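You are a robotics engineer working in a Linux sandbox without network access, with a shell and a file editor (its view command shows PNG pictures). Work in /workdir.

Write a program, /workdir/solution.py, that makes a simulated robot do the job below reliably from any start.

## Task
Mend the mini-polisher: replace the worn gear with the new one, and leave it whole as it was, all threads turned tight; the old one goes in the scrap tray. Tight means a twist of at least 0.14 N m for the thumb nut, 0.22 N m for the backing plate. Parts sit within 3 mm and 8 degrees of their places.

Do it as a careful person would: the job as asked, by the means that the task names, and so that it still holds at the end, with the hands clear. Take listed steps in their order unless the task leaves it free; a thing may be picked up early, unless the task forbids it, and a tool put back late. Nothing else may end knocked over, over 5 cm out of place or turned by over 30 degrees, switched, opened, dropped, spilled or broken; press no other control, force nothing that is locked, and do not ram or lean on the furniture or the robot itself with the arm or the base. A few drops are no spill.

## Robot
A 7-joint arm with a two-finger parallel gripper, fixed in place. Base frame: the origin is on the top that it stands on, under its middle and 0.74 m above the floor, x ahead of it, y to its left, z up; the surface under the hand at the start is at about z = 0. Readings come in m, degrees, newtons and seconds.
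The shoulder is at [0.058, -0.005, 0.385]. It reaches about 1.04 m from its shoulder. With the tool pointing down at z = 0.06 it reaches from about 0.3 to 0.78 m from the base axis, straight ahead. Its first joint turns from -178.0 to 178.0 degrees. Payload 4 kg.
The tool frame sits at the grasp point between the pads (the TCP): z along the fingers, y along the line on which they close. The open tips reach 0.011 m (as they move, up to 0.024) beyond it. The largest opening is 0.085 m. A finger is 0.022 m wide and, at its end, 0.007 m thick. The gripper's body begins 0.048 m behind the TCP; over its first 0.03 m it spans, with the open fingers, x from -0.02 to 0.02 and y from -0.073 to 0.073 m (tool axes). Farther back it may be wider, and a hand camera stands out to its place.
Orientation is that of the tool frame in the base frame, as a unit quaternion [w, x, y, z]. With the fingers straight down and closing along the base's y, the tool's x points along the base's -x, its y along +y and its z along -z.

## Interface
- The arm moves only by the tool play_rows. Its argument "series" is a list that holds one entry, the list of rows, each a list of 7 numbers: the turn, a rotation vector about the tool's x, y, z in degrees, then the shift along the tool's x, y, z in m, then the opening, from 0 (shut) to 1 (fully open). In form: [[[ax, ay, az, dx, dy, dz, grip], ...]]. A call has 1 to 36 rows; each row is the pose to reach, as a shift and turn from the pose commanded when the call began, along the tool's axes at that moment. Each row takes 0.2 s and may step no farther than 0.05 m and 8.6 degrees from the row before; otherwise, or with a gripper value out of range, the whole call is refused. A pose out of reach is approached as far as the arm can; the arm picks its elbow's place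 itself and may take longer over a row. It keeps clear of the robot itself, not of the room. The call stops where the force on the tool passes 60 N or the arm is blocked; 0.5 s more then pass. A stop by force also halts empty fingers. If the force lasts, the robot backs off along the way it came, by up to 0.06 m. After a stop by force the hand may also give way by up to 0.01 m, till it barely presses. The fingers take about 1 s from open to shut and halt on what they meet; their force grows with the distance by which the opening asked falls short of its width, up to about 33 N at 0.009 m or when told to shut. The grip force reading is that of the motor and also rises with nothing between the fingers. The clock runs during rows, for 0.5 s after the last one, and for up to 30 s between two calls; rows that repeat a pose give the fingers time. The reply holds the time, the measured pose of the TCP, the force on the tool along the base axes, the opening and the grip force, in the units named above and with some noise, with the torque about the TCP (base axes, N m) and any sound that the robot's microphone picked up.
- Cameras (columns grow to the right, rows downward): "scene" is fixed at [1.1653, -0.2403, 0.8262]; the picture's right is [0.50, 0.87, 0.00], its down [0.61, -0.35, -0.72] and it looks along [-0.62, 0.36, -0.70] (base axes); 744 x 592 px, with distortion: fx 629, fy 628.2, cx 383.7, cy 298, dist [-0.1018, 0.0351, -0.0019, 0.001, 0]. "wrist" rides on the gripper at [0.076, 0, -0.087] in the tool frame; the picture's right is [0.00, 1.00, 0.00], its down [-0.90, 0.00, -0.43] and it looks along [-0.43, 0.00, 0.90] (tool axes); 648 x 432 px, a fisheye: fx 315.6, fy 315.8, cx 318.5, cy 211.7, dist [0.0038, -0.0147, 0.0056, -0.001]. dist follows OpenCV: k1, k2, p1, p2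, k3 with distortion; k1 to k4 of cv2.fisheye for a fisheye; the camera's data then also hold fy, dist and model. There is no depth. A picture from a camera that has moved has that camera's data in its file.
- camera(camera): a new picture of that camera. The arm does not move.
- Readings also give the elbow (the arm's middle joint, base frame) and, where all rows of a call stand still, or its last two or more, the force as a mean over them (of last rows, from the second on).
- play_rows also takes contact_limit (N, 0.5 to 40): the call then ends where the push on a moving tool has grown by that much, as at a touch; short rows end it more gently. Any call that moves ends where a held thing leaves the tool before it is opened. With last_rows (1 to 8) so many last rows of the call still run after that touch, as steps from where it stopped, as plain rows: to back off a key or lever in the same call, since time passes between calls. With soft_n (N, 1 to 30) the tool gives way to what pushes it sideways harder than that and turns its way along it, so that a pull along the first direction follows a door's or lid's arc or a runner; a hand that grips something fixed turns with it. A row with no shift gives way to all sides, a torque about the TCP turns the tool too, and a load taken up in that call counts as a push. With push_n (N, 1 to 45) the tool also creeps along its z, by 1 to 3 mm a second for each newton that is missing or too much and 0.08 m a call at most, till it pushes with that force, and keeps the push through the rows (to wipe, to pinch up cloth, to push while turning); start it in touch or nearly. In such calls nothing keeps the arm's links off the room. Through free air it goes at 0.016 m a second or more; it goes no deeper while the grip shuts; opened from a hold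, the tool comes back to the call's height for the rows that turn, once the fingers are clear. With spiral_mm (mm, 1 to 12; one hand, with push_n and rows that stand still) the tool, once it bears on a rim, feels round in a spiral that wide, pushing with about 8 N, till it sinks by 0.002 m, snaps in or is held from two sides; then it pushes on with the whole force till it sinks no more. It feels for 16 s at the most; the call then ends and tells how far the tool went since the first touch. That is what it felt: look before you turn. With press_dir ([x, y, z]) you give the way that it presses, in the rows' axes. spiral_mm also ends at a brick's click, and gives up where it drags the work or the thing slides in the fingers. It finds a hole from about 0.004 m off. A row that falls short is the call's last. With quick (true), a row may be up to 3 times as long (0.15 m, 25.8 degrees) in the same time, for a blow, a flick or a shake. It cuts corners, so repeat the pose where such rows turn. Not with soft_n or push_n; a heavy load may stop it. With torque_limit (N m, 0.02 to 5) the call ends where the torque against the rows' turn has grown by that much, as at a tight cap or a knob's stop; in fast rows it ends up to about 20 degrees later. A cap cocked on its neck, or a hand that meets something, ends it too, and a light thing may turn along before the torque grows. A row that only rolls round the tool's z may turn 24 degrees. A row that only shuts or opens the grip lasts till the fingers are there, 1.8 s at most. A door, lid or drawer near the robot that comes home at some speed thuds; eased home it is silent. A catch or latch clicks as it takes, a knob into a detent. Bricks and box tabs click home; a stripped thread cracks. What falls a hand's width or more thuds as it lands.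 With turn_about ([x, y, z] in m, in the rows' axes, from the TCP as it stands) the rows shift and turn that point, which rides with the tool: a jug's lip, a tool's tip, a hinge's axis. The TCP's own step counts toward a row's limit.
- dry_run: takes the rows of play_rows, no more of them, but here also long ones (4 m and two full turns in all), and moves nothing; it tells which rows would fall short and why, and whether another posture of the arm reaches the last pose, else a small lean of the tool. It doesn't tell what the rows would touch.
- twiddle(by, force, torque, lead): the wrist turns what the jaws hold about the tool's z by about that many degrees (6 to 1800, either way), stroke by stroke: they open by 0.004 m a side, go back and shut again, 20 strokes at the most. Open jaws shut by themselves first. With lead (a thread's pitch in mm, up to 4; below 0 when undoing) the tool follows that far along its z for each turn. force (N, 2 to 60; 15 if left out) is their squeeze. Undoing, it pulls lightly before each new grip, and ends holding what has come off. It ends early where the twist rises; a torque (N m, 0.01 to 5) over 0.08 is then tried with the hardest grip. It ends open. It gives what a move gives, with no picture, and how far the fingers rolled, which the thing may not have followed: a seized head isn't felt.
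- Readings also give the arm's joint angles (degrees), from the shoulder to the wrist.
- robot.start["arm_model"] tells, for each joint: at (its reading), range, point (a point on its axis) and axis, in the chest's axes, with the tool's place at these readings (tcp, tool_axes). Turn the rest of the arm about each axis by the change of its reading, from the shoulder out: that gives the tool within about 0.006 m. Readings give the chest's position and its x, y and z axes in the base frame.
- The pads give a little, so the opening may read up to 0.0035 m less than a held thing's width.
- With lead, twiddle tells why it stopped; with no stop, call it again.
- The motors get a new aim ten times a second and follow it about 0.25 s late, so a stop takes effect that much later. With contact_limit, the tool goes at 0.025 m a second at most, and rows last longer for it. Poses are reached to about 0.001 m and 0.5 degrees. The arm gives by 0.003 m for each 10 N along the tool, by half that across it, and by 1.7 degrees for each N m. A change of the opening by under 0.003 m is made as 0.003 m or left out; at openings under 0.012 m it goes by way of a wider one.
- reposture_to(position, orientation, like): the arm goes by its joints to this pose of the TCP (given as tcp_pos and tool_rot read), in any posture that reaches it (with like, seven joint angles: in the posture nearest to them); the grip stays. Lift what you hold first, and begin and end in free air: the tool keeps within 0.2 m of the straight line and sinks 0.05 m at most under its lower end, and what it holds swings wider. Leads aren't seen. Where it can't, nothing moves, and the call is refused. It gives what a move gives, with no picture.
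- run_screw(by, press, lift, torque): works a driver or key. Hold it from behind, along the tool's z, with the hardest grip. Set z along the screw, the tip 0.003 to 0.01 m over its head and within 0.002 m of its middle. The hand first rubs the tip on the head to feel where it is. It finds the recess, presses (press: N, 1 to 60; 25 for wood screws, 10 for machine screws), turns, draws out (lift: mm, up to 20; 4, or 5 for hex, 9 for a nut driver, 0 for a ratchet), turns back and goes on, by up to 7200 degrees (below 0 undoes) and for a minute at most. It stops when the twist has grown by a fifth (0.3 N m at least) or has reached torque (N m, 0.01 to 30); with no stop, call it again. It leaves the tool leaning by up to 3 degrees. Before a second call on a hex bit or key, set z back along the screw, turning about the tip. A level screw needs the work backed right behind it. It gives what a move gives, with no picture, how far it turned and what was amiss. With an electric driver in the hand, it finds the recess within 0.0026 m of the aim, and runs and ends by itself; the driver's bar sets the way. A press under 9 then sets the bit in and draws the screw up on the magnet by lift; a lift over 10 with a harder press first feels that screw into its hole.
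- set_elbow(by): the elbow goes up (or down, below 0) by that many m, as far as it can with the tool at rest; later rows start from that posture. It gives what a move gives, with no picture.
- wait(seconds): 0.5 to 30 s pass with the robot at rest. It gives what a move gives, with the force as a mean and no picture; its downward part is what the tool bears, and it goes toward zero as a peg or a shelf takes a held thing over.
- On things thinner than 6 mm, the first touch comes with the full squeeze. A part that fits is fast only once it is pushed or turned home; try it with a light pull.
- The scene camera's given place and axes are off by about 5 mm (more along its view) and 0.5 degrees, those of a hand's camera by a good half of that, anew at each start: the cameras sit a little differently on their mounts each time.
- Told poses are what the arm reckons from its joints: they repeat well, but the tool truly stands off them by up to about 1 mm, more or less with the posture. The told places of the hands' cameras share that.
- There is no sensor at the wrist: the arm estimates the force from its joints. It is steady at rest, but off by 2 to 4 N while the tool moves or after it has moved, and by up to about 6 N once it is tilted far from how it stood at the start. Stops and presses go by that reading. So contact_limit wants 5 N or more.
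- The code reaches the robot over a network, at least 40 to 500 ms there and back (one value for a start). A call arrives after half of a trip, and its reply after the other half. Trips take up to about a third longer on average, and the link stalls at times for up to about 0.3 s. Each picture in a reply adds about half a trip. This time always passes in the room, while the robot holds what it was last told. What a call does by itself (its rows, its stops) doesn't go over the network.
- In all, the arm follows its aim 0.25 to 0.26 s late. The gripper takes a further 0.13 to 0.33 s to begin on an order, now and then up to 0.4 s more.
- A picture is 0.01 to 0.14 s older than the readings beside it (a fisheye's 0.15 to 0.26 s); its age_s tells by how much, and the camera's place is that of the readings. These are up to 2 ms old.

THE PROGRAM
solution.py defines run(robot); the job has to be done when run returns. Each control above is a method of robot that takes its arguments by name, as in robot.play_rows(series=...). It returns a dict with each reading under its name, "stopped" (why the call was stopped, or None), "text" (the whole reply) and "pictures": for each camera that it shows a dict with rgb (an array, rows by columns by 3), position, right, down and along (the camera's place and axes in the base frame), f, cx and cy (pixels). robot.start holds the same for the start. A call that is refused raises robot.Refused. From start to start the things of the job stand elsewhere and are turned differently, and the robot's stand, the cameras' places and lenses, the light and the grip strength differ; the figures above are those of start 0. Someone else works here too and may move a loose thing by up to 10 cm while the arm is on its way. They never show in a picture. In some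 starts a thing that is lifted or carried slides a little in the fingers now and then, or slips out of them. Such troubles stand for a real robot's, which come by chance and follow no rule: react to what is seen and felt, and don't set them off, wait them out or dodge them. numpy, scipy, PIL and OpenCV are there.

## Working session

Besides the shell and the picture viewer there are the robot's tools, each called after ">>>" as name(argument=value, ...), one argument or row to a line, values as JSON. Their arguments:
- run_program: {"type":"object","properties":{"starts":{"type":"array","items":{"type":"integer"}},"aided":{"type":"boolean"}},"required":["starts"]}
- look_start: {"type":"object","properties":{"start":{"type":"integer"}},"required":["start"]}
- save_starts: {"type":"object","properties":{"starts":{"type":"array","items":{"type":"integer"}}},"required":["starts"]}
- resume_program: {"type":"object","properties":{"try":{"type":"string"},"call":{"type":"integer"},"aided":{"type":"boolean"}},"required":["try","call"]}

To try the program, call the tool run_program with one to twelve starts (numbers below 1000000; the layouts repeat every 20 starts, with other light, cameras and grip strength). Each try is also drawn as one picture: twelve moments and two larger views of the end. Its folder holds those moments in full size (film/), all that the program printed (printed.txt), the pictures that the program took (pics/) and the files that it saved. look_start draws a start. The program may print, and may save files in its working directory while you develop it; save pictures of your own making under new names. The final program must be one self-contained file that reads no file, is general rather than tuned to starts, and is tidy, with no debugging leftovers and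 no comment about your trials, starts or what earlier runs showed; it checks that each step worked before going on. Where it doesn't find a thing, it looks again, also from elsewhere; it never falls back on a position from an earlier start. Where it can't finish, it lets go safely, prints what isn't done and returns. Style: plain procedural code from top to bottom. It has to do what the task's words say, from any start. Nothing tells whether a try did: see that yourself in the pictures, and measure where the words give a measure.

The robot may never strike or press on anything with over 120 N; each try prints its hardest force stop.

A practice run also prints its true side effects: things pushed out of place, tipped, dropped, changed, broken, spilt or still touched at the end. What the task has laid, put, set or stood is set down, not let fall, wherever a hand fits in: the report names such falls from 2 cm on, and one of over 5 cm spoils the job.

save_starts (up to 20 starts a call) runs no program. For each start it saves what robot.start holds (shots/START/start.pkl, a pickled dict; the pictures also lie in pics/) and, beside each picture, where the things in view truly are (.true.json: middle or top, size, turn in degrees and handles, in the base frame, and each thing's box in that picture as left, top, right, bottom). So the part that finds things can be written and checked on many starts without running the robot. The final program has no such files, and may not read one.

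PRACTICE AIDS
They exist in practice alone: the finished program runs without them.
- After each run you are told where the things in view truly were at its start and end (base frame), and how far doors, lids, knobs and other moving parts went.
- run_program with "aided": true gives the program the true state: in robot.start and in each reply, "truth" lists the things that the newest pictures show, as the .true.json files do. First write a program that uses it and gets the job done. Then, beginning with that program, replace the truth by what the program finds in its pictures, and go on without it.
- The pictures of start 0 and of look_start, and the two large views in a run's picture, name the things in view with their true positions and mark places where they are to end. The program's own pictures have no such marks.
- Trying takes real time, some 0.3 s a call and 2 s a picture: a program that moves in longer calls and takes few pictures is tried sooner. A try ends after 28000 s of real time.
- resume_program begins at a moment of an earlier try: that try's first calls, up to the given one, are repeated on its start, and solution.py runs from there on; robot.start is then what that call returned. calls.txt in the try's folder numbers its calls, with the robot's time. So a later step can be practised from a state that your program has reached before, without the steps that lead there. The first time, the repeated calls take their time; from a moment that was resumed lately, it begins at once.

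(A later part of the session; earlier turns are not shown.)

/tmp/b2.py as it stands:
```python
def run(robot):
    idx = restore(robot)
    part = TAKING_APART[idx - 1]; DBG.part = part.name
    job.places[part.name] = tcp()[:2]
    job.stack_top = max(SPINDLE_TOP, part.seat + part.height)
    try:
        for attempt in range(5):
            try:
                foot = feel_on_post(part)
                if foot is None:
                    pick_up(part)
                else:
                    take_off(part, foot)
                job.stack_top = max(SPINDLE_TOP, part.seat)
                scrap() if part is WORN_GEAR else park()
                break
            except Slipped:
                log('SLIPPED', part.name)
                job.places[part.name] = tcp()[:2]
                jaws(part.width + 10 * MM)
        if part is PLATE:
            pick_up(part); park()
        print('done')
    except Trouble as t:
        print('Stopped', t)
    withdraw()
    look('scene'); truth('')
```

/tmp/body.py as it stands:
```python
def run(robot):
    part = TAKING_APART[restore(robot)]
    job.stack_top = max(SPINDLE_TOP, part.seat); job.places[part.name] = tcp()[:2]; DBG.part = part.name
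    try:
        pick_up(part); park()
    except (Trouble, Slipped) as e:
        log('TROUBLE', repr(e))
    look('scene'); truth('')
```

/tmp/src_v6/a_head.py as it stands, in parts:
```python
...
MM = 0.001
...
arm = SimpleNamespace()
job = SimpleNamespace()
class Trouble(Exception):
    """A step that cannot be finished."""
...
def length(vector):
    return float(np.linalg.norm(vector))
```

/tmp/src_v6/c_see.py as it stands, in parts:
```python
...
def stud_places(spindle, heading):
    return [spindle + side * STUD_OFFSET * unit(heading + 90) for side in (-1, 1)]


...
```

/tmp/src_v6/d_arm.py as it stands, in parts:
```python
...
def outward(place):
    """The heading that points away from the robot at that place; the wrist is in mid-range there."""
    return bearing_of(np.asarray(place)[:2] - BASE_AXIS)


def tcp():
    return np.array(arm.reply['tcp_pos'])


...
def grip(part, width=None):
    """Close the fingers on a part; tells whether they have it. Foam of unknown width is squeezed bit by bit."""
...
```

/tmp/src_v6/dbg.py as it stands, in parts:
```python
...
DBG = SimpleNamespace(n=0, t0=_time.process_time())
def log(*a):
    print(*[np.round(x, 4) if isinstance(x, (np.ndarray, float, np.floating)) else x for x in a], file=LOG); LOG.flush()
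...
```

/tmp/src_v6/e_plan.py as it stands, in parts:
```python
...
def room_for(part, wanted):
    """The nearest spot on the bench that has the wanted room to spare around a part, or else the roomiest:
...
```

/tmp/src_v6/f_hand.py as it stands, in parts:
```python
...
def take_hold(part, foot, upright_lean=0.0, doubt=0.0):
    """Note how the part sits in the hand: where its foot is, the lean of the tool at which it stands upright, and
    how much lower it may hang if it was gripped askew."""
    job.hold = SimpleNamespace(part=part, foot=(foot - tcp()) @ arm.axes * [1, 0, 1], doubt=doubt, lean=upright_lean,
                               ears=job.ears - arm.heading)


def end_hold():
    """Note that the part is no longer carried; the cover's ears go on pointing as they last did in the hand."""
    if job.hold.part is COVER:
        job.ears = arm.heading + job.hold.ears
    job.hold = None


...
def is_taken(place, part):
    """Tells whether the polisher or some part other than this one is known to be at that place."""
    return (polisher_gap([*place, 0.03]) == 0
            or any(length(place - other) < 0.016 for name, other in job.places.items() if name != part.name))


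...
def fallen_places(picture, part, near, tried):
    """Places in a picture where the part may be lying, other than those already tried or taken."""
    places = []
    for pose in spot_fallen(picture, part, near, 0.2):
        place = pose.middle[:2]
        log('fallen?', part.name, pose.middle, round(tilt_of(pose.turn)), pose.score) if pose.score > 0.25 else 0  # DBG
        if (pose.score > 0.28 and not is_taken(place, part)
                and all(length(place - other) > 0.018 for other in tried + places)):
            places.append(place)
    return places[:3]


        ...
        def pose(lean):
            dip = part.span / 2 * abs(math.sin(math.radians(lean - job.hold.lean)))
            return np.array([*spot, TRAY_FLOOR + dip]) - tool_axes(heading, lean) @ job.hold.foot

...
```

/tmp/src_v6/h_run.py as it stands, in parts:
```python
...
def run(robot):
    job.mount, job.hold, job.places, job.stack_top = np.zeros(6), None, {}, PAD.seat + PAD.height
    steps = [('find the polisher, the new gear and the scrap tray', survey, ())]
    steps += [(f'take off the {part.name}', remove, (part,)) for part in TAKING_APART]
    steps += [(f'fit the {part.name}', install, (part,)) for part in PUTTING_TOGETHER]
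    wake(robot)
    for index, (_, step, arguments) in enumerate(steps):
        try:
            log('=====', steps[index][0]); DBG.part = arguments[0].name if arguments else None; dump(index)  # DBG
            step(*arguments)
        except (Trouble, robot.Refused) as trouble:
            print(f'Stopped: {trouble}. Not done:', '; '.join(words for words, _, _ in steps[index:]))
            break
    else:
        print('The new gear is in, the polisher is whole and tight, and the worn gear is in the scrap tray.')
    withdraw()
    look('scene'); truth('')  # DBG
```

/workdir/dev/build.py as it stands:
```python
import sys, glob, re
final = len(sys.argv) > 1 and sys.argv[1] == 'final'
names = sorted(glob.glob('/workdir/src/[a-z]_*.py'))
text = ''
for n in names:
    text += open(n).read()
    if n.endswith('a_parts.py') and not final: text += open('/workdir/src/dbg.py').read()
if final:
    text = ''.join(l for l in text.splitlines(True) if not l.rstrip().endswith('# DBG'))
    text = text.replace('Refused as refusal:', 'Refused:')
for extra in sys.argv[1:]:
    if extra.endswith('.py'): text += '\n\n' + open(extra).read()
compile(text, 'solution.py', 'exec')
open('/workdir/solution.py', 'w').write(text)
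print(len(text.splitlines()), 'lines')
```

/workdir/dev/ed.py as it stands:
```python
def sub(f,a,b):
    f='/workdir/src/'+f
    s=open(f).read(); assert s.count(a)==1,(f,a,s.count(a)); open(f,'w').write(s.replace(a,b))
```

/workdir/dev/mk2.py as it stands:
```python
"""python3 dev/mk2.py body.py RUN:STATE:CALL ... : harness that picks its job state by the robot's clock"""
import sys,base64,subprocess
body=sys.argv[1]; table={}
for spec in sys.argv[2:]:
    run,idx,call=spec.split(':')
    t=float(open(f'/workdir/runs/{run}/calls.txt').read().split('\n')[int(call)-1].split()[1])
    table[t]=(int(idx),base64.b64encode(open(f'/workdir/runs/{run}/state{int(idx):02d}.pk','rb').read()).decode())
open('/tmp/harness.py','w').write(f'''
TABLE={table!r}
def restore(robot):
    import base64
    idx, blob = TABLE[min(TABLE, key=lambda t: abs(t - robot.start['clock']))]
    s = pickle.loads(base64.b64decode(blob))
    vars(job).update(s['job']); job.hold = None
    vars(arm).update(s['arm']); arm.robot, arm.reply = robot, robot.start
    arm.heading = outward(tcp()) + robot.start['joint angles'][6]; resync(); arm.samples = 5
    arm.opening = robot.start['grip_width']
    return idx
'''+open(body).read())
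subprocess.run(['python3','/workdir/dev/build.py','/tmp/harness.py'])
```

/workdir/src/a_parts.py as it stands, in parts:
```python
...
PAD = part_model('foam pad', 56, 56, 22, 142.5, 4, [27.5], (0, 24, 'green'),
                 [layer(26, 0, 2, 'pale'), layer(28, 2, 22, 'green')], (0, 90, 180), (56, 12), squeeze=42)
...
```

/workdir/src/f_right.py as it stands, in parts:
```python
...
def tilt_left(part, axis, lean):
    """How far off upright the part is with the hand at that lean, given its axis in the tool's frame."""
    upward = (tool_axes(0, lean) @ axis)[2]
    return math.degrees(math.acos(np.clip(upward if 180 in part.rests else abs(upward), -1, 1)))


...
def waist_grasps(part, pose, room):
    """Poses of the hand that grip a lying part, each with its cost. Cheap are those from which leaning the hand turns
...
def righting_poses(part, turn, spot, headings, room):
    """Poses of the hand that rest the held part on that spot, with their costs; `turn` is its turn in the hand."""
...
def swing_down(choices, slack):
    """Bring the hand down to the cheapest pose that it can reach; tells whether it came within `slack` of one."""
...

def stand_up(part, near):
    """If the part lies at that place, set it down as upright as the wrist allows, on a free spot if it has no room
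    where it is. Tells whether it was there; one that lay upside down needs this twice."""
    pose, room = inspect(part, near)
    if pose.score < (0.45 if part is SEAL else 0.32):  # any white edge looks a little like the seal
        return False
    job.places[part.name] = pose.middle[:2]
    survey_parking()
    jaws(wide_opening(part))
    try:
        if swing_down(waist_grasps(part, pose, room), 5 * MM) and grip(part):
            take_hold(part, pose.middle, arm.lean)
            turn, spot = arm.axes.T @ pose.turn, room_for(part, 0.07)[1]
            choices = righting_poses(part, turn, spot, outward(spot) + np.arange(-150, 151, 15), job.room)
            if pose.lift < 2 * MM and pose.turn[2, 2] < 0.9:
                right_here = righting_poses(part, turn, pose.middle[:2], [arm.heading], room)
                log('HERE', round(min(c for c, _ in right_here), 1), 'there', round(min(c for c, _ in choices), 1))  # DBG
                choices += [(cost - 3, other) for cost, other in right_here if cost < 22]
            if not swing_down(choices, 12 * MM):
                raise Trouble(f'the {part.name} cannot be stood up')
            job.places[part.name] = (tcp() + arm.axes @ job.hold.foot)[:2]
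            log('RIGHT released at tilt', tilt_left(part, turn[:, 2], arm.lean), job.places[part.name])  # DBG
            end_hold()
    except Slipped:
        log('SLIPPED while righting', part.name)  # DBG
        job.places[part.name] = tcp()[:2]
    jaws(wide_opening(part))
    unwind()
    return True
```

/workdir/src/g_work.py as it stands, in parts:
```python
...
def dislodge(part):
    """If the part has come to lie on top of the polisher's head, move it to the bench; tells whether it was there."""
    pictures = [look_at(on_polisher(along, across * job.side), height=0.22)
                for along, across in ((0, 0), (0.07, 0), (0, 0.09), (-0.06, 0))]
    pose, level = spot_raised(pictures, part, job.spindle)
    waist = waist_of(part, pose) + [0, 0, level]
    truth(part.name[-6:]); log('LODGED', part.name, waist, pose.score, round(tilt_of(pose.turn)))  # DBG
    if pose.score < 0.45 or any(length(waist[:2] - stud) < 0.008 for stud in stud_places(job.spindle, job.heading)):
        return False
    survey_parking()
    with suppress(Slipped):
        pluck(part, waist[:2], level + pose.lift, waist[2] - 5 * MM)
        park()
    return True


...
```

>>> run_program(
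  starts=[3,6,9,14,17,11],
  aided=true,
)

```text
start 3: the program ran to its end; ended at 3026 s after 1911 calls; force stops 0; side effects: none; picture: runs/054_start3/film.png
truly, at the start (base frame, m): new gear middle [0.309, -0.028, 0.011], turned -80.0 degrees; gear cover middle [0.49, 0.19, 0.087], turned 0.0 degrees; grease seal middle [0.49, 0.19, 0.103], turned 0.0 degrees; dust collar middle [0.49, 0.19, 0.113], turned 0.0 degrees; foam pad middle [0.49, 0.19, 0.154], turned 0.0 degrees; thumb nut middle [0.49, 0.144, 0.096], turned 0.0 degrees; thumb nut middle [0.49, 0.236, 0.096], turned 0.0 degrees; backing plate middle [0.49, 0.19, 0.13], turned 0.0 degrees; scrap tray top [0.855, 0.26, 0.004], turned 0.0 degrees; leaflet middle [0.487, 0.485, 0.133], turned 3.0 degrees
truly, at the end (base frame, m): gear cover middle [0.49, 0.19, 0.087], turned 0.0 degrees; grease seal middle [0.491, 0.19, 0.103], turned -159.0 degrees; dust collar middle [0.49, 0.19, 0.113], turned 163.0 degrees; foam pad middle [0.49, 0.19, 0.153], turned 11.0 degrees; thumb nut middle [0.49, 0.144, 0.096], turned -159.0 degrees; thumb nut middle [0.49, 0.236, 0.096], turned 0.0 degrees; backing plate middle [0.49, 0.19, 0.13], turned 23.0 degrees; worn gear middle [0.837, 0.255, 0.015], turned 169.0 degrees; scrap tray top [0.855, 0.26, 0.004], turned 0.0 degrees; leaflet middle [0.486, 0.49, 0.133], turned 2.0 degrees
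The new gear is in, the polisher is whole and tight, and the worn gear is in the scrap tray.

start 6: the program ran to its end; ended at 770 s after 557 calls; force stops 0; side effects: mini collar on the floor; picture: runs/054_start6/film.png
truly, at the start (base frame, m): new gear middle [0.138, -0.244, 0.011], turned -85.0 degrees; gear cover middle [0.14, -0.44, 0.087], turned -90.0 degrees; grease seal middle [0.14, -0.44, 0.103], turned -90.0 degrees; dust collar middle [0.14, -0.44, 0.113], turned -90.0 degrees; foam pad middle [0.14, -0.44, 0.154], turned -90.0 degrees; thumb nut middle [0.094, -0.44, 0.096], turned -90.0 degrees; thumb nut middle [0.186, -0.44, 0.096], turned -90.0 degrees; backing plate middle [0.14, -0.44, 0.13], turned -90.0 degrees; scrap tray top [0.21, -0.805, 0.004], turned -90.0 degrees; leaflet middle [0.387, -0.469, 0.133], turned -93.0 degrees
truly, at the end (base frame, m): new gear middle [0.138, -0.244, 0.011], turned -85.0 degrees; gear cover middle [0.14, -0.44, 0.087], turned -90.0 degrees; grease seal middle [0.14, -0.44, 0.103], turned -90.0 degrees; foam pad middle [-0.04, -0.438, 0.011], turned -90.0 degrees; thumb nut middle [0.094, -0.44, 0.096], turned -90.0 degrees; thumb nut middle [0.186, -0.44, 0.096], turned -90.0 degrees; backing plate middle [-0.076, -0.306, 0.012], turned 163.0 degrees; scrap tray top [0.21, -0.805, 0.004], turned -90.0 degrees; leaflet middle [0.387, -0.469, 0.133], turned -93.0 degrees
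Stopped: the dust collar is nowhere to be seen. Not done: take off the dust collar; take off the grease seal; take off the right thumb nut; take off the left thumb nut; take off the gear cover; take off the ball bearing; take off the worn gear; fit the new gear; fit the ball bearing; fit the gear cover; fit the left thumb nut; fit the right thumb nut; fit the grease seal; fit the dust collar; fit the backing plate; fit the foam pad

start 9: the program ran to its end; ended at 194 s after 119 calls; force stops 0; side effects: mini pad on the floor; picture: runs/054_start9/film.png
truly, at the start (base frame, m): new gear middle [0.176, 0.254, 0.011], turned 81.0 degrees; gear cover middle [0.39, 0.19, 0.087], turned 0.0 degrees; grease seal middle [0.39, 0.19, 0.103], turned 0.0 degrees; dust collar middle [0.39, 0.19, 0.113], turned 0.0 degrees; foam pad middle [0.39, 0.19, 0.154], turned 0.0 degrees; thumb nut middle [0.39, 0.144, 0.096], turned 0.0 degrees; thumb nut middle [0.39, 0.236, 0.096], turned 0.0 degrees; backing plate middle [0.39, 0.19, 0.13], turned 0.0 degrees; scrap tray top [0.755, 0.26, 0.004], turned 0.0 degrees; leaflet middle [0.496, 0.522, 0.133], turned -7.0 degrees
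truly, at the end (base frame, m): new gear middle [0.176, 0.254, 0.011], turned 81.0 degrees; gear cover middle [0.39, 0.19, 0.087], turned 0.0 degrees; grease seal middle [0.39, 0.19, 0.103], turned 0.0 degrees; dust collar middle [0.39, 0.19, 0.113], turned 0.0 degrees; thumb nut middle [0.39, 0.144, 0.096], turned 0.0 degrees; thumb nut middle [0.39, 0.236, 0.096], turned 0.0 degrees; backing plate middle [0.39, 0.19, 0.13], turned 0.0 degrees; scrap tray top [0.755, 0.26, 0.004], turned 0.0 degrees; leaflet middle [0.496, 0.522, 0.133], turned -7.0 degrees
Stopped: the foam pad is nowhere to be seen. Not done: take off the foam pad; take off the backing plate; take off the dust collar; take off the grease seal; take off the right thumb nut; take off the left thumb nut; take off the gear cover; take off the ball bearing; take off the worn gear; fit the new gear; fit the ball bearing; fit the gear cover; fit the left thumb nut; fit the right thumb nut; fit the grease seal; fit the dust collar; fit the backing plate; fit the foam pad

start 14: the program ran to its end; ended at 1170 s after 765 calls; force stops 0; side effects: mini collar on the floor; picture: runs/054_start14/film.png
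truly, at the start (base frame, m): new gear middle [0.309, 0.096, 0.011], turned -69.0 degrees; gear cover middle [0.445, -0.035, 0.087], turned -45.0 degrees; grease seal middle [0.445, -0.035, 0.103], turned -45.0 degrees; dust collar middle [0.445, -0.035, 0.113], turned -45.0 degrees; foam pad middle [0.445, -0.035, 0.154], turned -45.0 degrees; thumb nut middle [0.413, -0.068, 0.096], turned -45.0 degrees; thumb nut middle [0.478, -0.003, 0.096], turned -45.0 degrees; backing plate middle [0.445, -0.035, 0.13], turned -45.0 degrees; scrap tray top [0.753, -0.244, 0.004], turned -45.0 degrees; leaflet middle [0.581, 0.15, 0.133], turned -29.0 degrees
truly, at the end (base frame, m): new gear middle [0.309, 0.096, 0.011], turned -69.0 degrees; gear cover middle [0.445, -0.035, 0.087], turned -45.0 degrees; grease seal middle [0.445, -0.035, 0.103], turned -45.0 degrees; foam pad middle [0.334, -0.185, 0.011], turned -45.0 degrees; thumb nut middle [0.413, -0.068, 0.096], turned -45.0 degrees; thumb nut middle [0.478, -0.003, 0.096], turned -45.0 degrees; backing plate middle [0.398, -0.244, 0.012], turned 30.0 degrees; scrap tray top [0.753, -0.244, 0.004], turned -45.0 degrees
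Stopped: the dust collar cannot be picked up. Not done: take off the dust collar; take off the grease seal; take off the right thumb nut; take off the left thumb nut; take off the gear cover; take off the ball bearing; take off the worn gear; fit the new gear; fit the ball bearing; fit the gear cover; fit the left thumb nut; fit the right thumb nut; fit the grease seal; fit the dust collar; fit the backing plate; fit the foam pad

start 17: the program ran to its end; ended at 354 s after 226 calls; force stops 0; side effects: mini collar on the floor; picture: runs/054_start17/film.png
truly, at the start (base frame, m): new gear middle [0.267, -0.28, 0.011], turned -60.0 degrees; gear cover middle [0.41, -0.212, 0.087], turned -45.0 degrees; grease seal middle [0.41, -0.212, 0.103], turned -45.0 degrees; dust collar middle [0.41, -0.212, 0.113], turned -45.0 degrees; foam pad middle [0.41, -0.212, 0.154], turned -45.0 degrees; thumb nut middle [0.378, -0.245, 0.096], turned -45.0 degrees; thumb nut middle [0.443, -0.18, 0.096], turned -45.0 degrees; backing plate middle [0.41, -0.212, 0.13], turned -45.0 degrees; scrap tray top [0.718, -0.421, 0.004], turned -45.0 degrees
truly, at the end (base frame, m): new gear middle [0.267, -0.28, 0.011], turned -60.0 degrees; gear cover middle [0.41, -0.212, 0.087], turned -45.0 degrees; grease seal middle [0.41, -0.212, 0.103], turned -45.0 degrees; foam pad middle [0.29, -0.36, 0.011], turned -49.0 degrees; thumb nut middle [0.378, -0.245, 0.096], turned -45.0 degrees; thumb nut middle [0.443, -0.18, 0.096], turned -45.0 degrees; backing plate middle [0.364, -0.42, 0.012], turned 51.0 degrees; scrap tray top [0.718, -0.421, 0.004], turned -45.0 degrees; leaflet middle [0.636, 0.023, 0.133], turned -47.0 degrees
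Stopped: the dust collar is nowhere to be seen. Not done: take off the dust collar; take off the grease seal; take off the right thumb nut; take off the left thumb nut; take off the gear cover; take off the ball bearing; take off the worn gear; fit the new gear; fit the ball bearing; fit the gear cover; fit the left thumb nut; fit the right thumb nut; fit the grease seal; fit the dust collar; fit the backing plate; fit the foam pad

start 11: the program ran to its end; ended at 205 s after 119 calls; force stops 0; side effects: none; picture: runs/054_start11/film.png
truly, at the start (base frame, m): new gear middle [0.24, 0.234, 0.011], turned 157.0 degrees; gear cover middle [0.44, 0.29, 0.087], turned 0.0 degrees; grease seal middle [0.44, 0.29, 0.103], turned 0.0 degrees; dust collar middle [0.44, 0.29, 0.113], turned 0.0 degrees; foam pad middle [0.44, 0.29, 0.154], turned 0.0 degrees; thumb nut middle [0.44, 0.244, 0.096], turned 0.0 degrees; thumb nut middle [0.44, 0.336, 0.096], turned 0.0 degrees; backing plate middle [0.44, 0.29, 0.13], turned 0.0 degrees; scrap tray top [0.805, 0.36, 0.004], turned 0.0 degrees
truly, at the end (base frame, m): new gear middle [0.24, 0.234, 0.011], turned 157.0 degrees; gear cover middle [0.44, 0.29, 0.087], turned 0.0 degrees; grease seal middle [0.44, 0.29, 0.103], turned 0.0 degrees; dust collar middle [0.44, 0.29, 0.113], turned 0.0 degrees; foam pad middle [0.442, 0.247, 0.136], turned 2.0 degrees; thumb nut middle [0.44, 0.244, 0.096], turned 0.0 degrees; thumb nut middle [0.44, 0.336, 0.096], turned 0.0 degrees; backing plate middle [0.44, 0.29, 0.13], turned 0.0 degrees; scrap tray top [0.805, 0.36, 0.004], turned 0.0 degrees; leaflet middle [0.425, 0.583, 0.133], turned -13.0 degrees
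Stopped: the foam pad is nowhere to be seen. Not done: take off the foam pad; take off the backing plate; take off the dust collar; take off the grease seal; take off the right thumb nut; take off the left thumb nut; take off the gear cover; take off the ball bearing; take off the worn gear; fit the new gear; fit the ball bearing; fit the gear cover; fit the left thumb nut; fit the right thumb nut; fit the grease seal; fit the dust collar; fit the backing plate; fit the foam pad
```

```bash
cd /workdir; for s in 6 9 14 17 11; do echo "== $s"; grep -E "^(DROP|POSE|RIGHT|HERE|SLIP|LODGED|PLUCK)" runs/054_start$s/log.txt | cut -c1-150 | head -40; done
```

```text
== 6
DROP off foam pad off 6 -> [([-2, -6, 153], 0)]
SLIPPED foam pad
DROP off backing plate off 38 -> [([-40, -94, 12], 180)]
SLIPPED backing plate
POSE backing plate [ 0.046  -0.4006  0.0115] tilt 180 dir 0 lift 0.0 score 0.881
RIGHT pose [0.037, -0.396, 0.024, -210.0, -50.0] cost [np.float64(20.9)]
HERE 51.8 there 19.5
RIGHT pose [-0.089, -0.547, 0.029, -43.901, 60.0] cost [np.float64(19.5)]
RIGHT released at tilt 70.0 [-0.078  -0.5577]
POSE backing plate [-0.1068 -0.5417  0.0188] tilt 52 dir 170 lift 0.0 score 0.8146
RIGHT pose [-0.112, -0.541, 0.036, -190.082, 0.0] cost [np.float64(0.5)]
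HERE 7.6 there 1.9
RIGHT pose [-0.086, -0.297, 0.026, -39.445, 52.0] cost [np.float64(1.9)]
RIGHT released at tilt 0.4708 [-0.0778 -0.3033]
DROP off dust collar off 33 -> [([754, -1269, -724], 90)]
SLIPPED dust collar
POSE dust collar [ 0.3312 -0.2314  0.0271] tilt 92 dir -92 lift 0.011 score 0.1866
POSE dust collar [ 0.2829 -0.7614  0.0263] tilt 77 dir -92 lift 0.0095 score 0.294
POSE dust collar [ 0.0379 -0.7842  0.0189] tilt 76 dir -92 lift 0.002 score 0.3241
RIGHT pose [0.038, -0.78, 0.034, -92.287, 15.0] cost [np.float64(8.9)]
POSE dust collar [ 0.0379 -0.7834  0.0174] tilt 102 dir 84 lift 0.0005 score 0.3153
POSE dust collar [ 0.2837 -0.7614  0.0249] tilt 78 dir -94 lift 0.008 score 0.2884
POSE dust collar [ 0.3304 -0.2338  0.031 ] tilt 90 dir 92 lift 0.015 score 0.1906
LODGED dust collar [ 0.1833 -0.4688  0.0767] 0.2715 98
== 9
DROP off foam pad off 34 -> [([3, -802, -729], 0)]
SLIPPED foam pad
LODGED foam pad [0.4154 0.1903 0.07  ] 0.1273 180
== 14
DROP off dust collar off 26 -> [([-1381, 504, -724], 90)]
SLIPPED dust collar
POSE dust collar [ 0.6707 -0.4204  0.016 ] tilt 90 dir -136 lift 0.0 score 0.3595
RIGHT pose [0.667, -0.418, 0.031, -31.0, 15.0] cost [np.float64(42.6)]
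POSE dust collar [ 0.6707 -0.4204  0.016 ] tilt 90 dir -136 lift 0.0 score 0.357
RIGHT pose [0.667, -0.42, 0.031, -181.0, -15.0] cost [np.float64(42.6)]
POSE dust collar [ 0.6707 -0.4204  0.016 ] tilt 90 dir -136 lift 0.0 score 0.36
RIGHT pose [0.667, -0.418, 0.031, -31.0, 15.0] cost [np.float64(42.6)]
POSE dust collar [ 0.6707 -0.4204  0.0165] tilt 91 dir -136 lift 0.0005 score 0.3624
RIGHT pose [0.667, -0.42, 0.031, -180.961, -15.0] cost [np.float64(42.6)]
POSE dust collar [ 0.6707 -0.4204  0.016 ] tilt 90 dir -136 lift 0.0 score 0.3632
RIGHT pose [0.667, -0.418, 0.031, -31.0, 15.0] cost [np.float64(42.6)]
POSE dust collar [ 0.6707 -0.4204  0.016 ] tilt 90 dir -136 lift 0.0 score 0.372
RIGHT pose [0.667, -0.418, 0.031, -30.53, 15.0] cost [np.float64(42.6)]
POSE dust collar [ 0.6707 -0.4204  0.0161] tilt 91 dir -136 lift 0.0 score 0.3633
RIGHT pose [0.667, -0.418, 0.031, -31.087, 15.0] cost [np.float64(42.6)]
POSE dust collar [ 0.6707 -0.4204  0.0181] tilt 89 dir 44 lift 0.002 score 0.3636
RIGHT pose [0.667, -0.42, 0.033, -181.039, -15.0] cost [np.float64(42.6)]
POSE dust collar [ 0.6707 -0.4204  0.016 ] tilt 90 dir -136 lift 0.0 score 0.3646
RIGHT pose [0.667, -0.418, 0.031, -31.0, 15.0] cost [np.float64(42.6)]
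POSE dust collar [ 0.6707 -0.4212  0.016 ] tilt 90 dir -134 lift 0.0 score 0.3641
RIGHT pose [0.667, -0.421, 0.031, -179.005, -15.0] cost [np.float64(42.6)]
POSE dust collar [ 0.6715 -0.4204  0.016 ] tilt 90 dir -136 lift 0.0 score 0.3587
RIGHT pose [0.668, -0.418, 0.031, -31.0, 15.0] cost [np.float64(42.6)]
== 17
SLIPPED foam pad
DROP off dust collar off 9 -> [([-1113, -1269, -724], 90)]
SLIPPED dust collar
LODGED dust collar [ 0.4604 -0.2022  0.0771] 0.2547 82
== 11
DROP off foam pad off 1 -> [([-2, -3, 153], 0)]
SLIPPED foam pad
SLIPPED foam pad
LODGED foam pad [0.4424 0.2473 0.1331] 0.3128 12
```

```bash
cd /workdir && grep -E "^(DROP|POSE|RIGHT rel|HERE|SLIP|LODGED|PLUCK)" runs/054_start3/log.txt | cut -c1-130
```

```text
DROP off foam pad off 1 -> [([0, 1, 153], 0)]
SLIPPED foam pad
DROP off backing plate off 21 -> [([-260, 61, 15], 48)]
SLIPPED backing plate
POSE backing plate [0.231  0.2507 0.0188] tilt 52 dir 90 lift 0.0 score 0.8416
HERE 13.5 there 2.7
RIGHT released at tilt 4.4708 [ 0.6092 -0.0268]
DROP off grease seal off 3 -> [([-113, 20, 4], 0)]
SLIPPED grease seal
DROP off right thumb nut off 1 -> [([4, -45, 102], 23), ([0, 46, 96], 0)]
SLIPPED right thumb nut
DROP off left thumb nut off 16 -> []
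SLIPPED left thumb nut
POSE left thumb nut [0.5652 0.2589 0.0142] tilt 180 dir 168 lift 0.0005 score 0.7246
HERE 66.5 there 39.2
RIGHT released at tilt 93.9992 [ 0.4059 -0.0887]
POSE left thumb nut [ 0.4083 -0.0911  0.0106] tilt 80 dir 135 lift 0.0 score 0.6195
HERE 6.2 there 5.1
RIGHT released at tilt 4.6281 [ 0.409  -0.0907]
DROP off ball bearing off 2 -> [([-1, -1, 133], 16)]
SLIPPED ball bearing
DROP off worn gear off 28 -> [([-154, -311, 15], 141)]
SLIPPED worn gear
POSE worn gear [ 0.3343 -0.1208  0.0163] tilt 137 dir 63 lift 0.0 score 0.467
HERE 15.6 there 12.1
RIGHT released at tilt 39.0578 [ 0.7178 -0.0865]
DROP on gear cover off 1 -> [([0, 1, 87], 0)]
SLIPPED gear cover
SLIPPED left thumb nut
POSE left thumb nut [ 0.378  -0.0705  0.0109] tilt 87 dir 138 lift 0.0 score 0.6051
HERE 11.5 there 11.0
RIGHT released at tilt 27.3391 [ 0.3782 -0.0696]
POSE left thumb nut [ 0.375  -0.0608  0.0105] tilt 77 dir 144 lift 0.0 score 0.6234
HERE 8.5 there 8.4
RIGHT released at tilt 17.037 [ 0.3752 -0.0609]
DROP on left thumb nut off 37 -> [([-33, 194, 15], 121)]
SLIPPED left thumb nut
POSE left thumb nut [0.4573 0.3836 0.0179] tilt 111 dir -80 lift 0.003 score 0.4162
RIGHT released at tilt 36.0 [ 0.4    -0.0823]
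POSE left thumb nut [ 0.3936 -0.0767  0.0104] tilt 76 dir 133 lift 0.0 score 0.6283
HERE 5.0 there 4.2
SLIPPED while righting left thumb nut
POSE left thumb nut [ 0.3834 -0.0484  0.0142] tilt 180 dir 180 lift 0.0005 score 0.7331
HERE 31.0 there 19.4
RIGHT released at tilt 69.9984 [ 0.514  -0.1069]
POSE left thumb nut [ 0.5116 -0.1037  0.011 ] tilt 73 dir 180 lift 0.0 score 0.6387
HERE 9.3 there 5.9
RIGHT released at tilt 17.9952 [ 0.3997 -0.0822]
DROP on right thumb nut off 15 -> [([-69, -193, 13], 180), ([0, 46, 96], 0)]
SLIPPED right thumb nut
POSE right thumb nut [ 0.4208 -0.0036  0.0134] tilt 180 dir 176 lift 0.0 score 0.7381
HERE 44.8 there 19.5
RIGHT released at tilt 70.0 [ 0.721 -0.014]
POSE right thumb nut [ 0.721  -0.0116  0.0108] tilt 84 dir 76 lift 0.0 score 0.6058
HERE 6.0 there 4.6
RIGHT released at tilt 8.5508 [ 0.7206 -0.0122]
DROP on dust collar off 3 -> [([-67, -90, 6], 0)]
SLIPPED dust collar
SLIPPED backing plate
DROP on backing plate off 5 -> [([-223, -100, 15], 48)]
SLIPPED backing plate
POSE backing plate [0.2681 0.09   0.0194] tilt 54 dir 41 lift 0.0 score 0.8519
HERE 15.0 there 1.5
RIGHT released at tilt 0.6205 [ 0.6337 -0.0315]
SLIPPED foam pad
```

```bash
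cd /workdir && python3 - <<'E'
exec(open('/workdir/dev/ed.py').read())
sub('g_work.py','''    if pose.score < 0.45 or any(length(waist[:2] - stud) < 0.008 for stud in stud_places(job.spindle, job.heading)):
        return False
''','''    on_stud = any(length(waist[:2] - stud) < 0.008 for stud in stud_places(job.spindle, job.heading))
    if pose.score < 0.25 or part is not PAD and (pose.score < 0.45 or on_stud):  # only the pad has no look-alike
        return False
''')
sub('f_right.py','''        if swing_down(waist_grasps(part, pose, room), 5 * MM) and grip(part):
            take_hold(part, pose.middle, arm.lean)
            turn, spot = arm.axes.T @ pose.turn, room_for(part, 0.07)[1]
            choices = righting_poses(part, turn, spot, outward(spot) + np.arange(-150, 151, 15), job.room)
            if pose.lift < 2 * MM and pose.turn[2, 2] < 0.9:
                right_here = righting_poses(part, turn, pose.middle[:2], [arm.heading], room)
                log('HERE', round(min(c for c, _ in right_here), 1), 'there', round(min(c for c, _ in choices), 1))  # DBG
                choices += [(cost - 3, other) for cost, other in right_here if cost < 22]
            if not swing_down(choices, 12 * MM):
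                raise Trouble(f'the {part.name} cannot be stood up')
            job.places[part.name] = (tcp() + arm.axes @ job.hold.foot)[:2]
            log('RIGHT released at tilt', tilt_left(part, turn[:, 2], arm.lean), job.places[part.name])  # DBG
            end_hold()
''','''        if swing_down(waist_grasps(part, pose, room), 5 * MM):
            if grip(part):
                set_upright(part, pose, room)
            else:
                job.empty_grips.append(pose.middle[:2])
''')
sub('f_right.py','''def stand_up(part, near):
    """If the part lies at that place, set it down as upright as the wrist allows, on a free spot if it has no room
    where it is. Tells whether it was there; one that lay upside down needs this twice."""
''','''def set_upright(part, pose, room):
    """Rest the part just gripped as upright as the wrist allows: where it lay if there is room, else on a free spot."""
    take_hold(part, pose.middle, arm.lean)
    turn, spot = arm.axes.T @ pose.turn, room_for(part, 0.07)[1]
    choices = righting_poses(part, turn, spot, outward(spot) + np.arange(-150, 151, 15), job.room)
    if pose.lift < 2 * MM and pose.turn[2, 2] < 0.9:
        right_here = righting_poses(part, turn, pose.middle[:2], [arm.heading], room)
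        log('HERE', round(min(c for c, _ in right_here), 1), 'there', round(min(c for c, _ in choices), 1))  # DBG
        choices += [(cost - 3, other) for cost, other in right_here if cost < 22]
    if not swing_down(choices, 12 * MM):
        raise Trouble(f'the {part.name} cannot be stood up')
    job.places[part.name] = (tcp() + arm.axes @ job.hold.foot)[:2]
    log('RIGHT released at tilt', tilt_left(part, turn[:, 2], arm.lean), job.places[part.name])  # DBG
    end_hold()


def stand_up(part, near):
    """If the part lies at that place, stand it up; tells whether it was seen there. Upside down, it needs this twice."""
''')
sub('f_hand.py','''    """Places in a picture where the part may be lying, other than those already tried or taken."""''',
'''    """Places in a picture where the part may be lying, other than those already tried, taken or twice found empty."""''')
sub('f_hand.py','''        if (pose.score > 0.28 and not is_taken(place, part)
''','''        if (pose.score > 0.28 and not is_taken(place, part)
                and sum(length(place - other) < 0.01 for other in job.empty_grips) < 2
''')
sub('h_run.py','''    job.mount, job.hold, job.places, job.stack_top = np.zeros(6), None, {}, PAD.seat + PAD.height
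''','''    job.mount, job.hold, job.stack_top = np.zeros(6), None, PAD.seat + PAD.height
    job.places, job.empty_grips = {}, []
''')
E
grep -n -B3 -A3 "SLIPPED" runs/054_start11/log.txt | cut -c1-170; grep -n "PIC" runs/054_start14/log.txt | sed -n 30,50p; grep -n -m3 -B12 "^POSE" runs/054_start14/log.txt | grep -E "PIC|POSE|again|fallen" | head -12
```

```text
66-#49 jaws<let_go<drop t 81.7 p [0.4396, 0.2901, 0.1839] a 0.1 F [-0.27, 1.77, -2.29] Tz -0.14 w 0.0661 gf 0.1 J [19, -29, -59] 
67-#51 PIC 0051_drop wrist
68-DROP off foam pad off 1 -> [([-2, -3, 153], 0)]
69:SLIPPED foam pad
70-#52 jaws<remove t 86.6 p [0.4396, 0.2901, 0.1838] a 0.1 F [-0.27, 1.78, -2.22] Tz -0.14 w 0.0661 gf 0.0 J [19, -29, -59] 
71-#53 move<travel<feel_on_post t 87.5 p [0.4399, 0.2908, 0.2022] a 0.2 F [0.5, 1.9, -1.1] Tz -0.27 w 0.0661 gf 0.1 J [18, -30, -58] 
72-#54 move<travel<feel_on_post t 89.0 p [0.4406, 0.2905, 0.2023] a 0.1 F [0.5, 1.7, 0.1] Tz -0.04 w 0.0139 gf 0.1 J [19, -30, -58] 
--
82-#63 move<take_off<take_off t 102.5 p [0.4404, 0.2908, 0.1825] a -0.2 F [1.0, 1.9, -1.7] Tz 0.03 w 0.042 gf 13.7 J [20, -28, -58] 
83-park foam pad [0.4406 0.1107] 0.03
84-#64 move<travel<set_down t 103.7 p [0.4423, 0.2773, 0.1855] a 0.2 F [1.4, 2.8, 0.2] Tz 0.0 w 0.042 gf 0.0 J [18, -28, -56] stopped in row 2: the held thing left the to
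85:SLIPPED foam pad
86-#65 jaws<remove t 105.2 p [0.4409, 0.2782, 0.1853] a 0.2 F [1.76, 1.9, -0.35] Tz -0.1 w 0.0661 gf 0.0 J [18, -28, -57] 
87-#66 move<travel<feel_on_post t 106.3 p [0.4408, 0.2776, 0.194] a 0.2 F [1.7, 2.1, -1.9] Tz 0.05 w 0.0661 gf 0.0 J [18, -28, -57] 
88-#67 move<travel<feel_on_post t 107.8 p [0.4404, 0.2909, 0.1931] a -0.2 F [1.1, 1.4, -0.2] Tz -0.12 w 0.0139 gf 0.1 J [20, -27, -58] 
196:#161 PIC 0161_look_at wrist
199:#164 PIC 0164_look_at wrist
202:#167 PIC 0167_look_at wrist
205:#170 PIC 0170_look_at wrist
213:#173 PIC 0173_look_at wrist
216:#176 PIC 0176_look_at wrist
219:#179 PIC 0179_look_at wrist
222:#182 PIC 0182_look_at wrist
225:#185 PIC 0185_look_at wrist
228:#188 PIC 0188_look_at wrist
231:#191 PIC 0191_look_at wrist
237:#194 PIC 0194_look_at wrist
240:#197 PIC 0197_look_at wrist
243:#200 PIC 0200_look_at wrist
248:#203 PIC 0203_look_at wrist
251:#206 PIC 0206_look_at wrist
254:#209 PIC 0209_look_at wrist
259:#212 PIC 0212_look_at wrist
262:#215 PIC 0215_look_at wrist
265:#218 PIC 0218_look_at wrist
274:#221 PIC 0221_look_at wrist
297-#239 PIC 0239_look_at wrist
301-#242 PIC 0242_look_at wrist
303-#245 PIC 0245_look_at wrist
305-#248 PIC 0248_look_at wrist
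307-#251 PIC 0251_look_at wrist
309:POSE dust collar [ 0.6707 -0.4204  0.016 ] tilt 90 dir -136 lift 0.0 score 0.3595
347-#287 PIC 0287_look_at wrist
351-#290 PIC 0290_look_at wrist
353-#293 PIC 0293_look_at wrist
355-#296 PIC 0296_look_at wrist
357-#299 PIC 0299_look_at wrist
359:POSE dust collar [ 0.6707 -0.4204  0.016 ] tilt 90 dir -136 lift 0.0 score 0.357
```

```bash
cd /workdir && sed -i 's/    idx = restore(robot)/    idx = restore(robot); job.empty_grips = []/' /tmp/b2.py && grep -n -A2 "SLIPPED dust" runs/054_start14/log.txt | cut -c1-120; sed -n 62,66p runs/054_start11/calls.txt; sed -n 150,160p runs/054_start14/calls.txt
```

```text
113:SLIPPED dust collar
114-#96 jaws<remove t 178.7 p [0.4211, -0.0408, 0.1693] a -45.0 F [0.67, 2.94, 0.64] Tz -0.03 w 0.0422 gf 0.1 J [-1, 7, 
115-#97 move<travel<feel_on_post t 180.2 p [0.446, -0.0349, 0.1718] a -45.0 F [2.3, 2.3, -1.7] Tz -0.1 w 0.0139 gf 0.2 J
62 99.7 s play_rows
63 100.7 s play_rows
64 102.5 s play_rows
65 103.7 s play_rows
66 105.2 s play_rows
150 255.3 s camera
151 257.6 s play_rows
152 258.9 s wait
153 259.1 s camera
154 260.7 s play_rows
155 261.9 s wait
156 262.2 s camera
157 265.2 s play_rows
158 266.4 s wait
159 266.7 s camera
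160 269.4 s play_rows
```

```bash
cd /workdir && grep -n " 178.7 s" runs/054_start14/calls.txt; python3 dev/mk2.py /tmp/b2.py 054_start11:1:66 054_start14:3:$(grep " 178.7 s" runs/054_start14/calls.txt | head -1 | cut -d' ' -f1)
```

```text
97:97 178.7 s play_rows
1690 lines
```

>>> resume_program(
  try="054_start11",
  call=66,
  aided=true,
)

```text
start 11: the program ran to its end; ended at 412 s after 163 calls; force stops 0; side effects: none; picture: runs/055_start11/film.png
truly, at the start (base frame, m): new gear middle [0.24, 0.234, 0.011], turned 157.0 degrees; gear cover middle [0.44, 0.29, 0.087], turned 0.0 degrees; grease seal middle [0.44, 0.29, 0.103], turned 0.0 degrees; dust collar middle [0.44, 0.29, 0.113], turned 0.0 degrees; foam pad middle [0.44, 0.29, 0.154], turned 0.0 degrees; thumb nut middle [0.44, 0.244, 0.096], turned 0.0 degrees; thumb nut middle [0.44, 0.336, 0.096], turned 0.0 degrees; backing plate middle [0.44, 0.29, 0.13], turned 0.0 degrees; scrap tray top [0.805, 0.36, 0.004], turned 0.0 degrees
truly, at the end (base frame, m): new gear middle [0.24, 0.234, 0.011], turned 157.0 degrees; gear cover middle [0.44, 0.29, 0.087], turned 0.0 degrees; grease seal middle [0.44, 0.29, 0.103], turned 0.0 degrees; dust collar middle [0.44, 0.29, 0.113], turned 0.0 degrees; foam pad middle [0.525, 0.114, 0.011], turned 10.0 degrees; thumb nut middle [0.44, 0.244, 0.096], turned 0.0 degrees; thumb nut middle [0.44, 0.336, 0.096], turned 0.0 degrees; backing plate middle [0.44, 0.29, 0.13], turned 0.0 degrees; scrap tray top [0.805, 0.36, 0.004], turned 0.0 degrees
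done
```

```bash
cd /workdir; grep -E "^(DROP|POSE|RIGHT|HERE|SLIP|LODGED|PLUCK|park)" runs/055_start11/log.txt | cut -c1-150; grep -c TABLE solution.py
```

```text
LODGED foam pad [0.4424 0.2465 0.1331] 0.3146 12
PLUCK foam pad 0.116
LODGED foam pad [0.4409 0.2465 0.1339] 0.3096 14
PLUCK foam pad 0.116
park foam pad [0.4406 0.1107] 0.03
park foam pad [0.5266 0.1127] 0.03
2
```

>>> resume_program(
  try="054_start14",
  call=97,
  aided=true,
)

```text
start 14: the program ran to its end; ended at 1021 s after 625 calls; force stops 0; side effects: mini collar on the floor; picture: runs/056_start14/film.png
truly, at the start (base frame, m): new gear middle [0.309, 0.096, 0.011], turned -69.0 degrees; gear cover middle [0.445, -0.035, 0.087], turned -45.0 degrees; grease seal middle [0.445, -0.035, 0.103], turned -45.0 degrees; dust collar middle [0.445, -0.035, 0.113], turned -45.0 degrees; foam pad middle [0.445, -0.035, 0.154], turned -45.0 degrees; thumb nut middle [0.413, -0.068, 0.096], turned -45.0 degrees; thumb nut middle [0.478, -0.003, 0.096], turned -45.0 degrees; backing plate middle [0.445, -0.035, 0.13], turned -45.0 degrees; scrap tray top [0.753, -0.244, 0.004], turned -45.0 degrees; leaflet middle [0.581, 0.15, 0.133], turned -29.0 degrees
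truly, at the end (base frame, m): new gear middle [0.309, 0.096, 0.011], turned -69.0 degrees; gear cover middle [0.445, -0.035, 0.087], turned -45.0 degrees; grease seal middle [0.445, -0.035, 0.103], turned -45.0 degrees; foam pad middle [0.334, -0.185, 0.011], turned -45.0 degrees; thumb nut middle [0.413, -0.068, 0.096], turned -45.0 degrees; thumb nut middle [0.478, -0.003, 0.096], turned -45.0 degrees; backing plate middle [0.398, -0.244, 0.012], turned 30.0 degrees; scrap tray top [0.753, -0.244, 0.004], turned -45.0 degrees
Stopped the dust collar cannot be picked up
```

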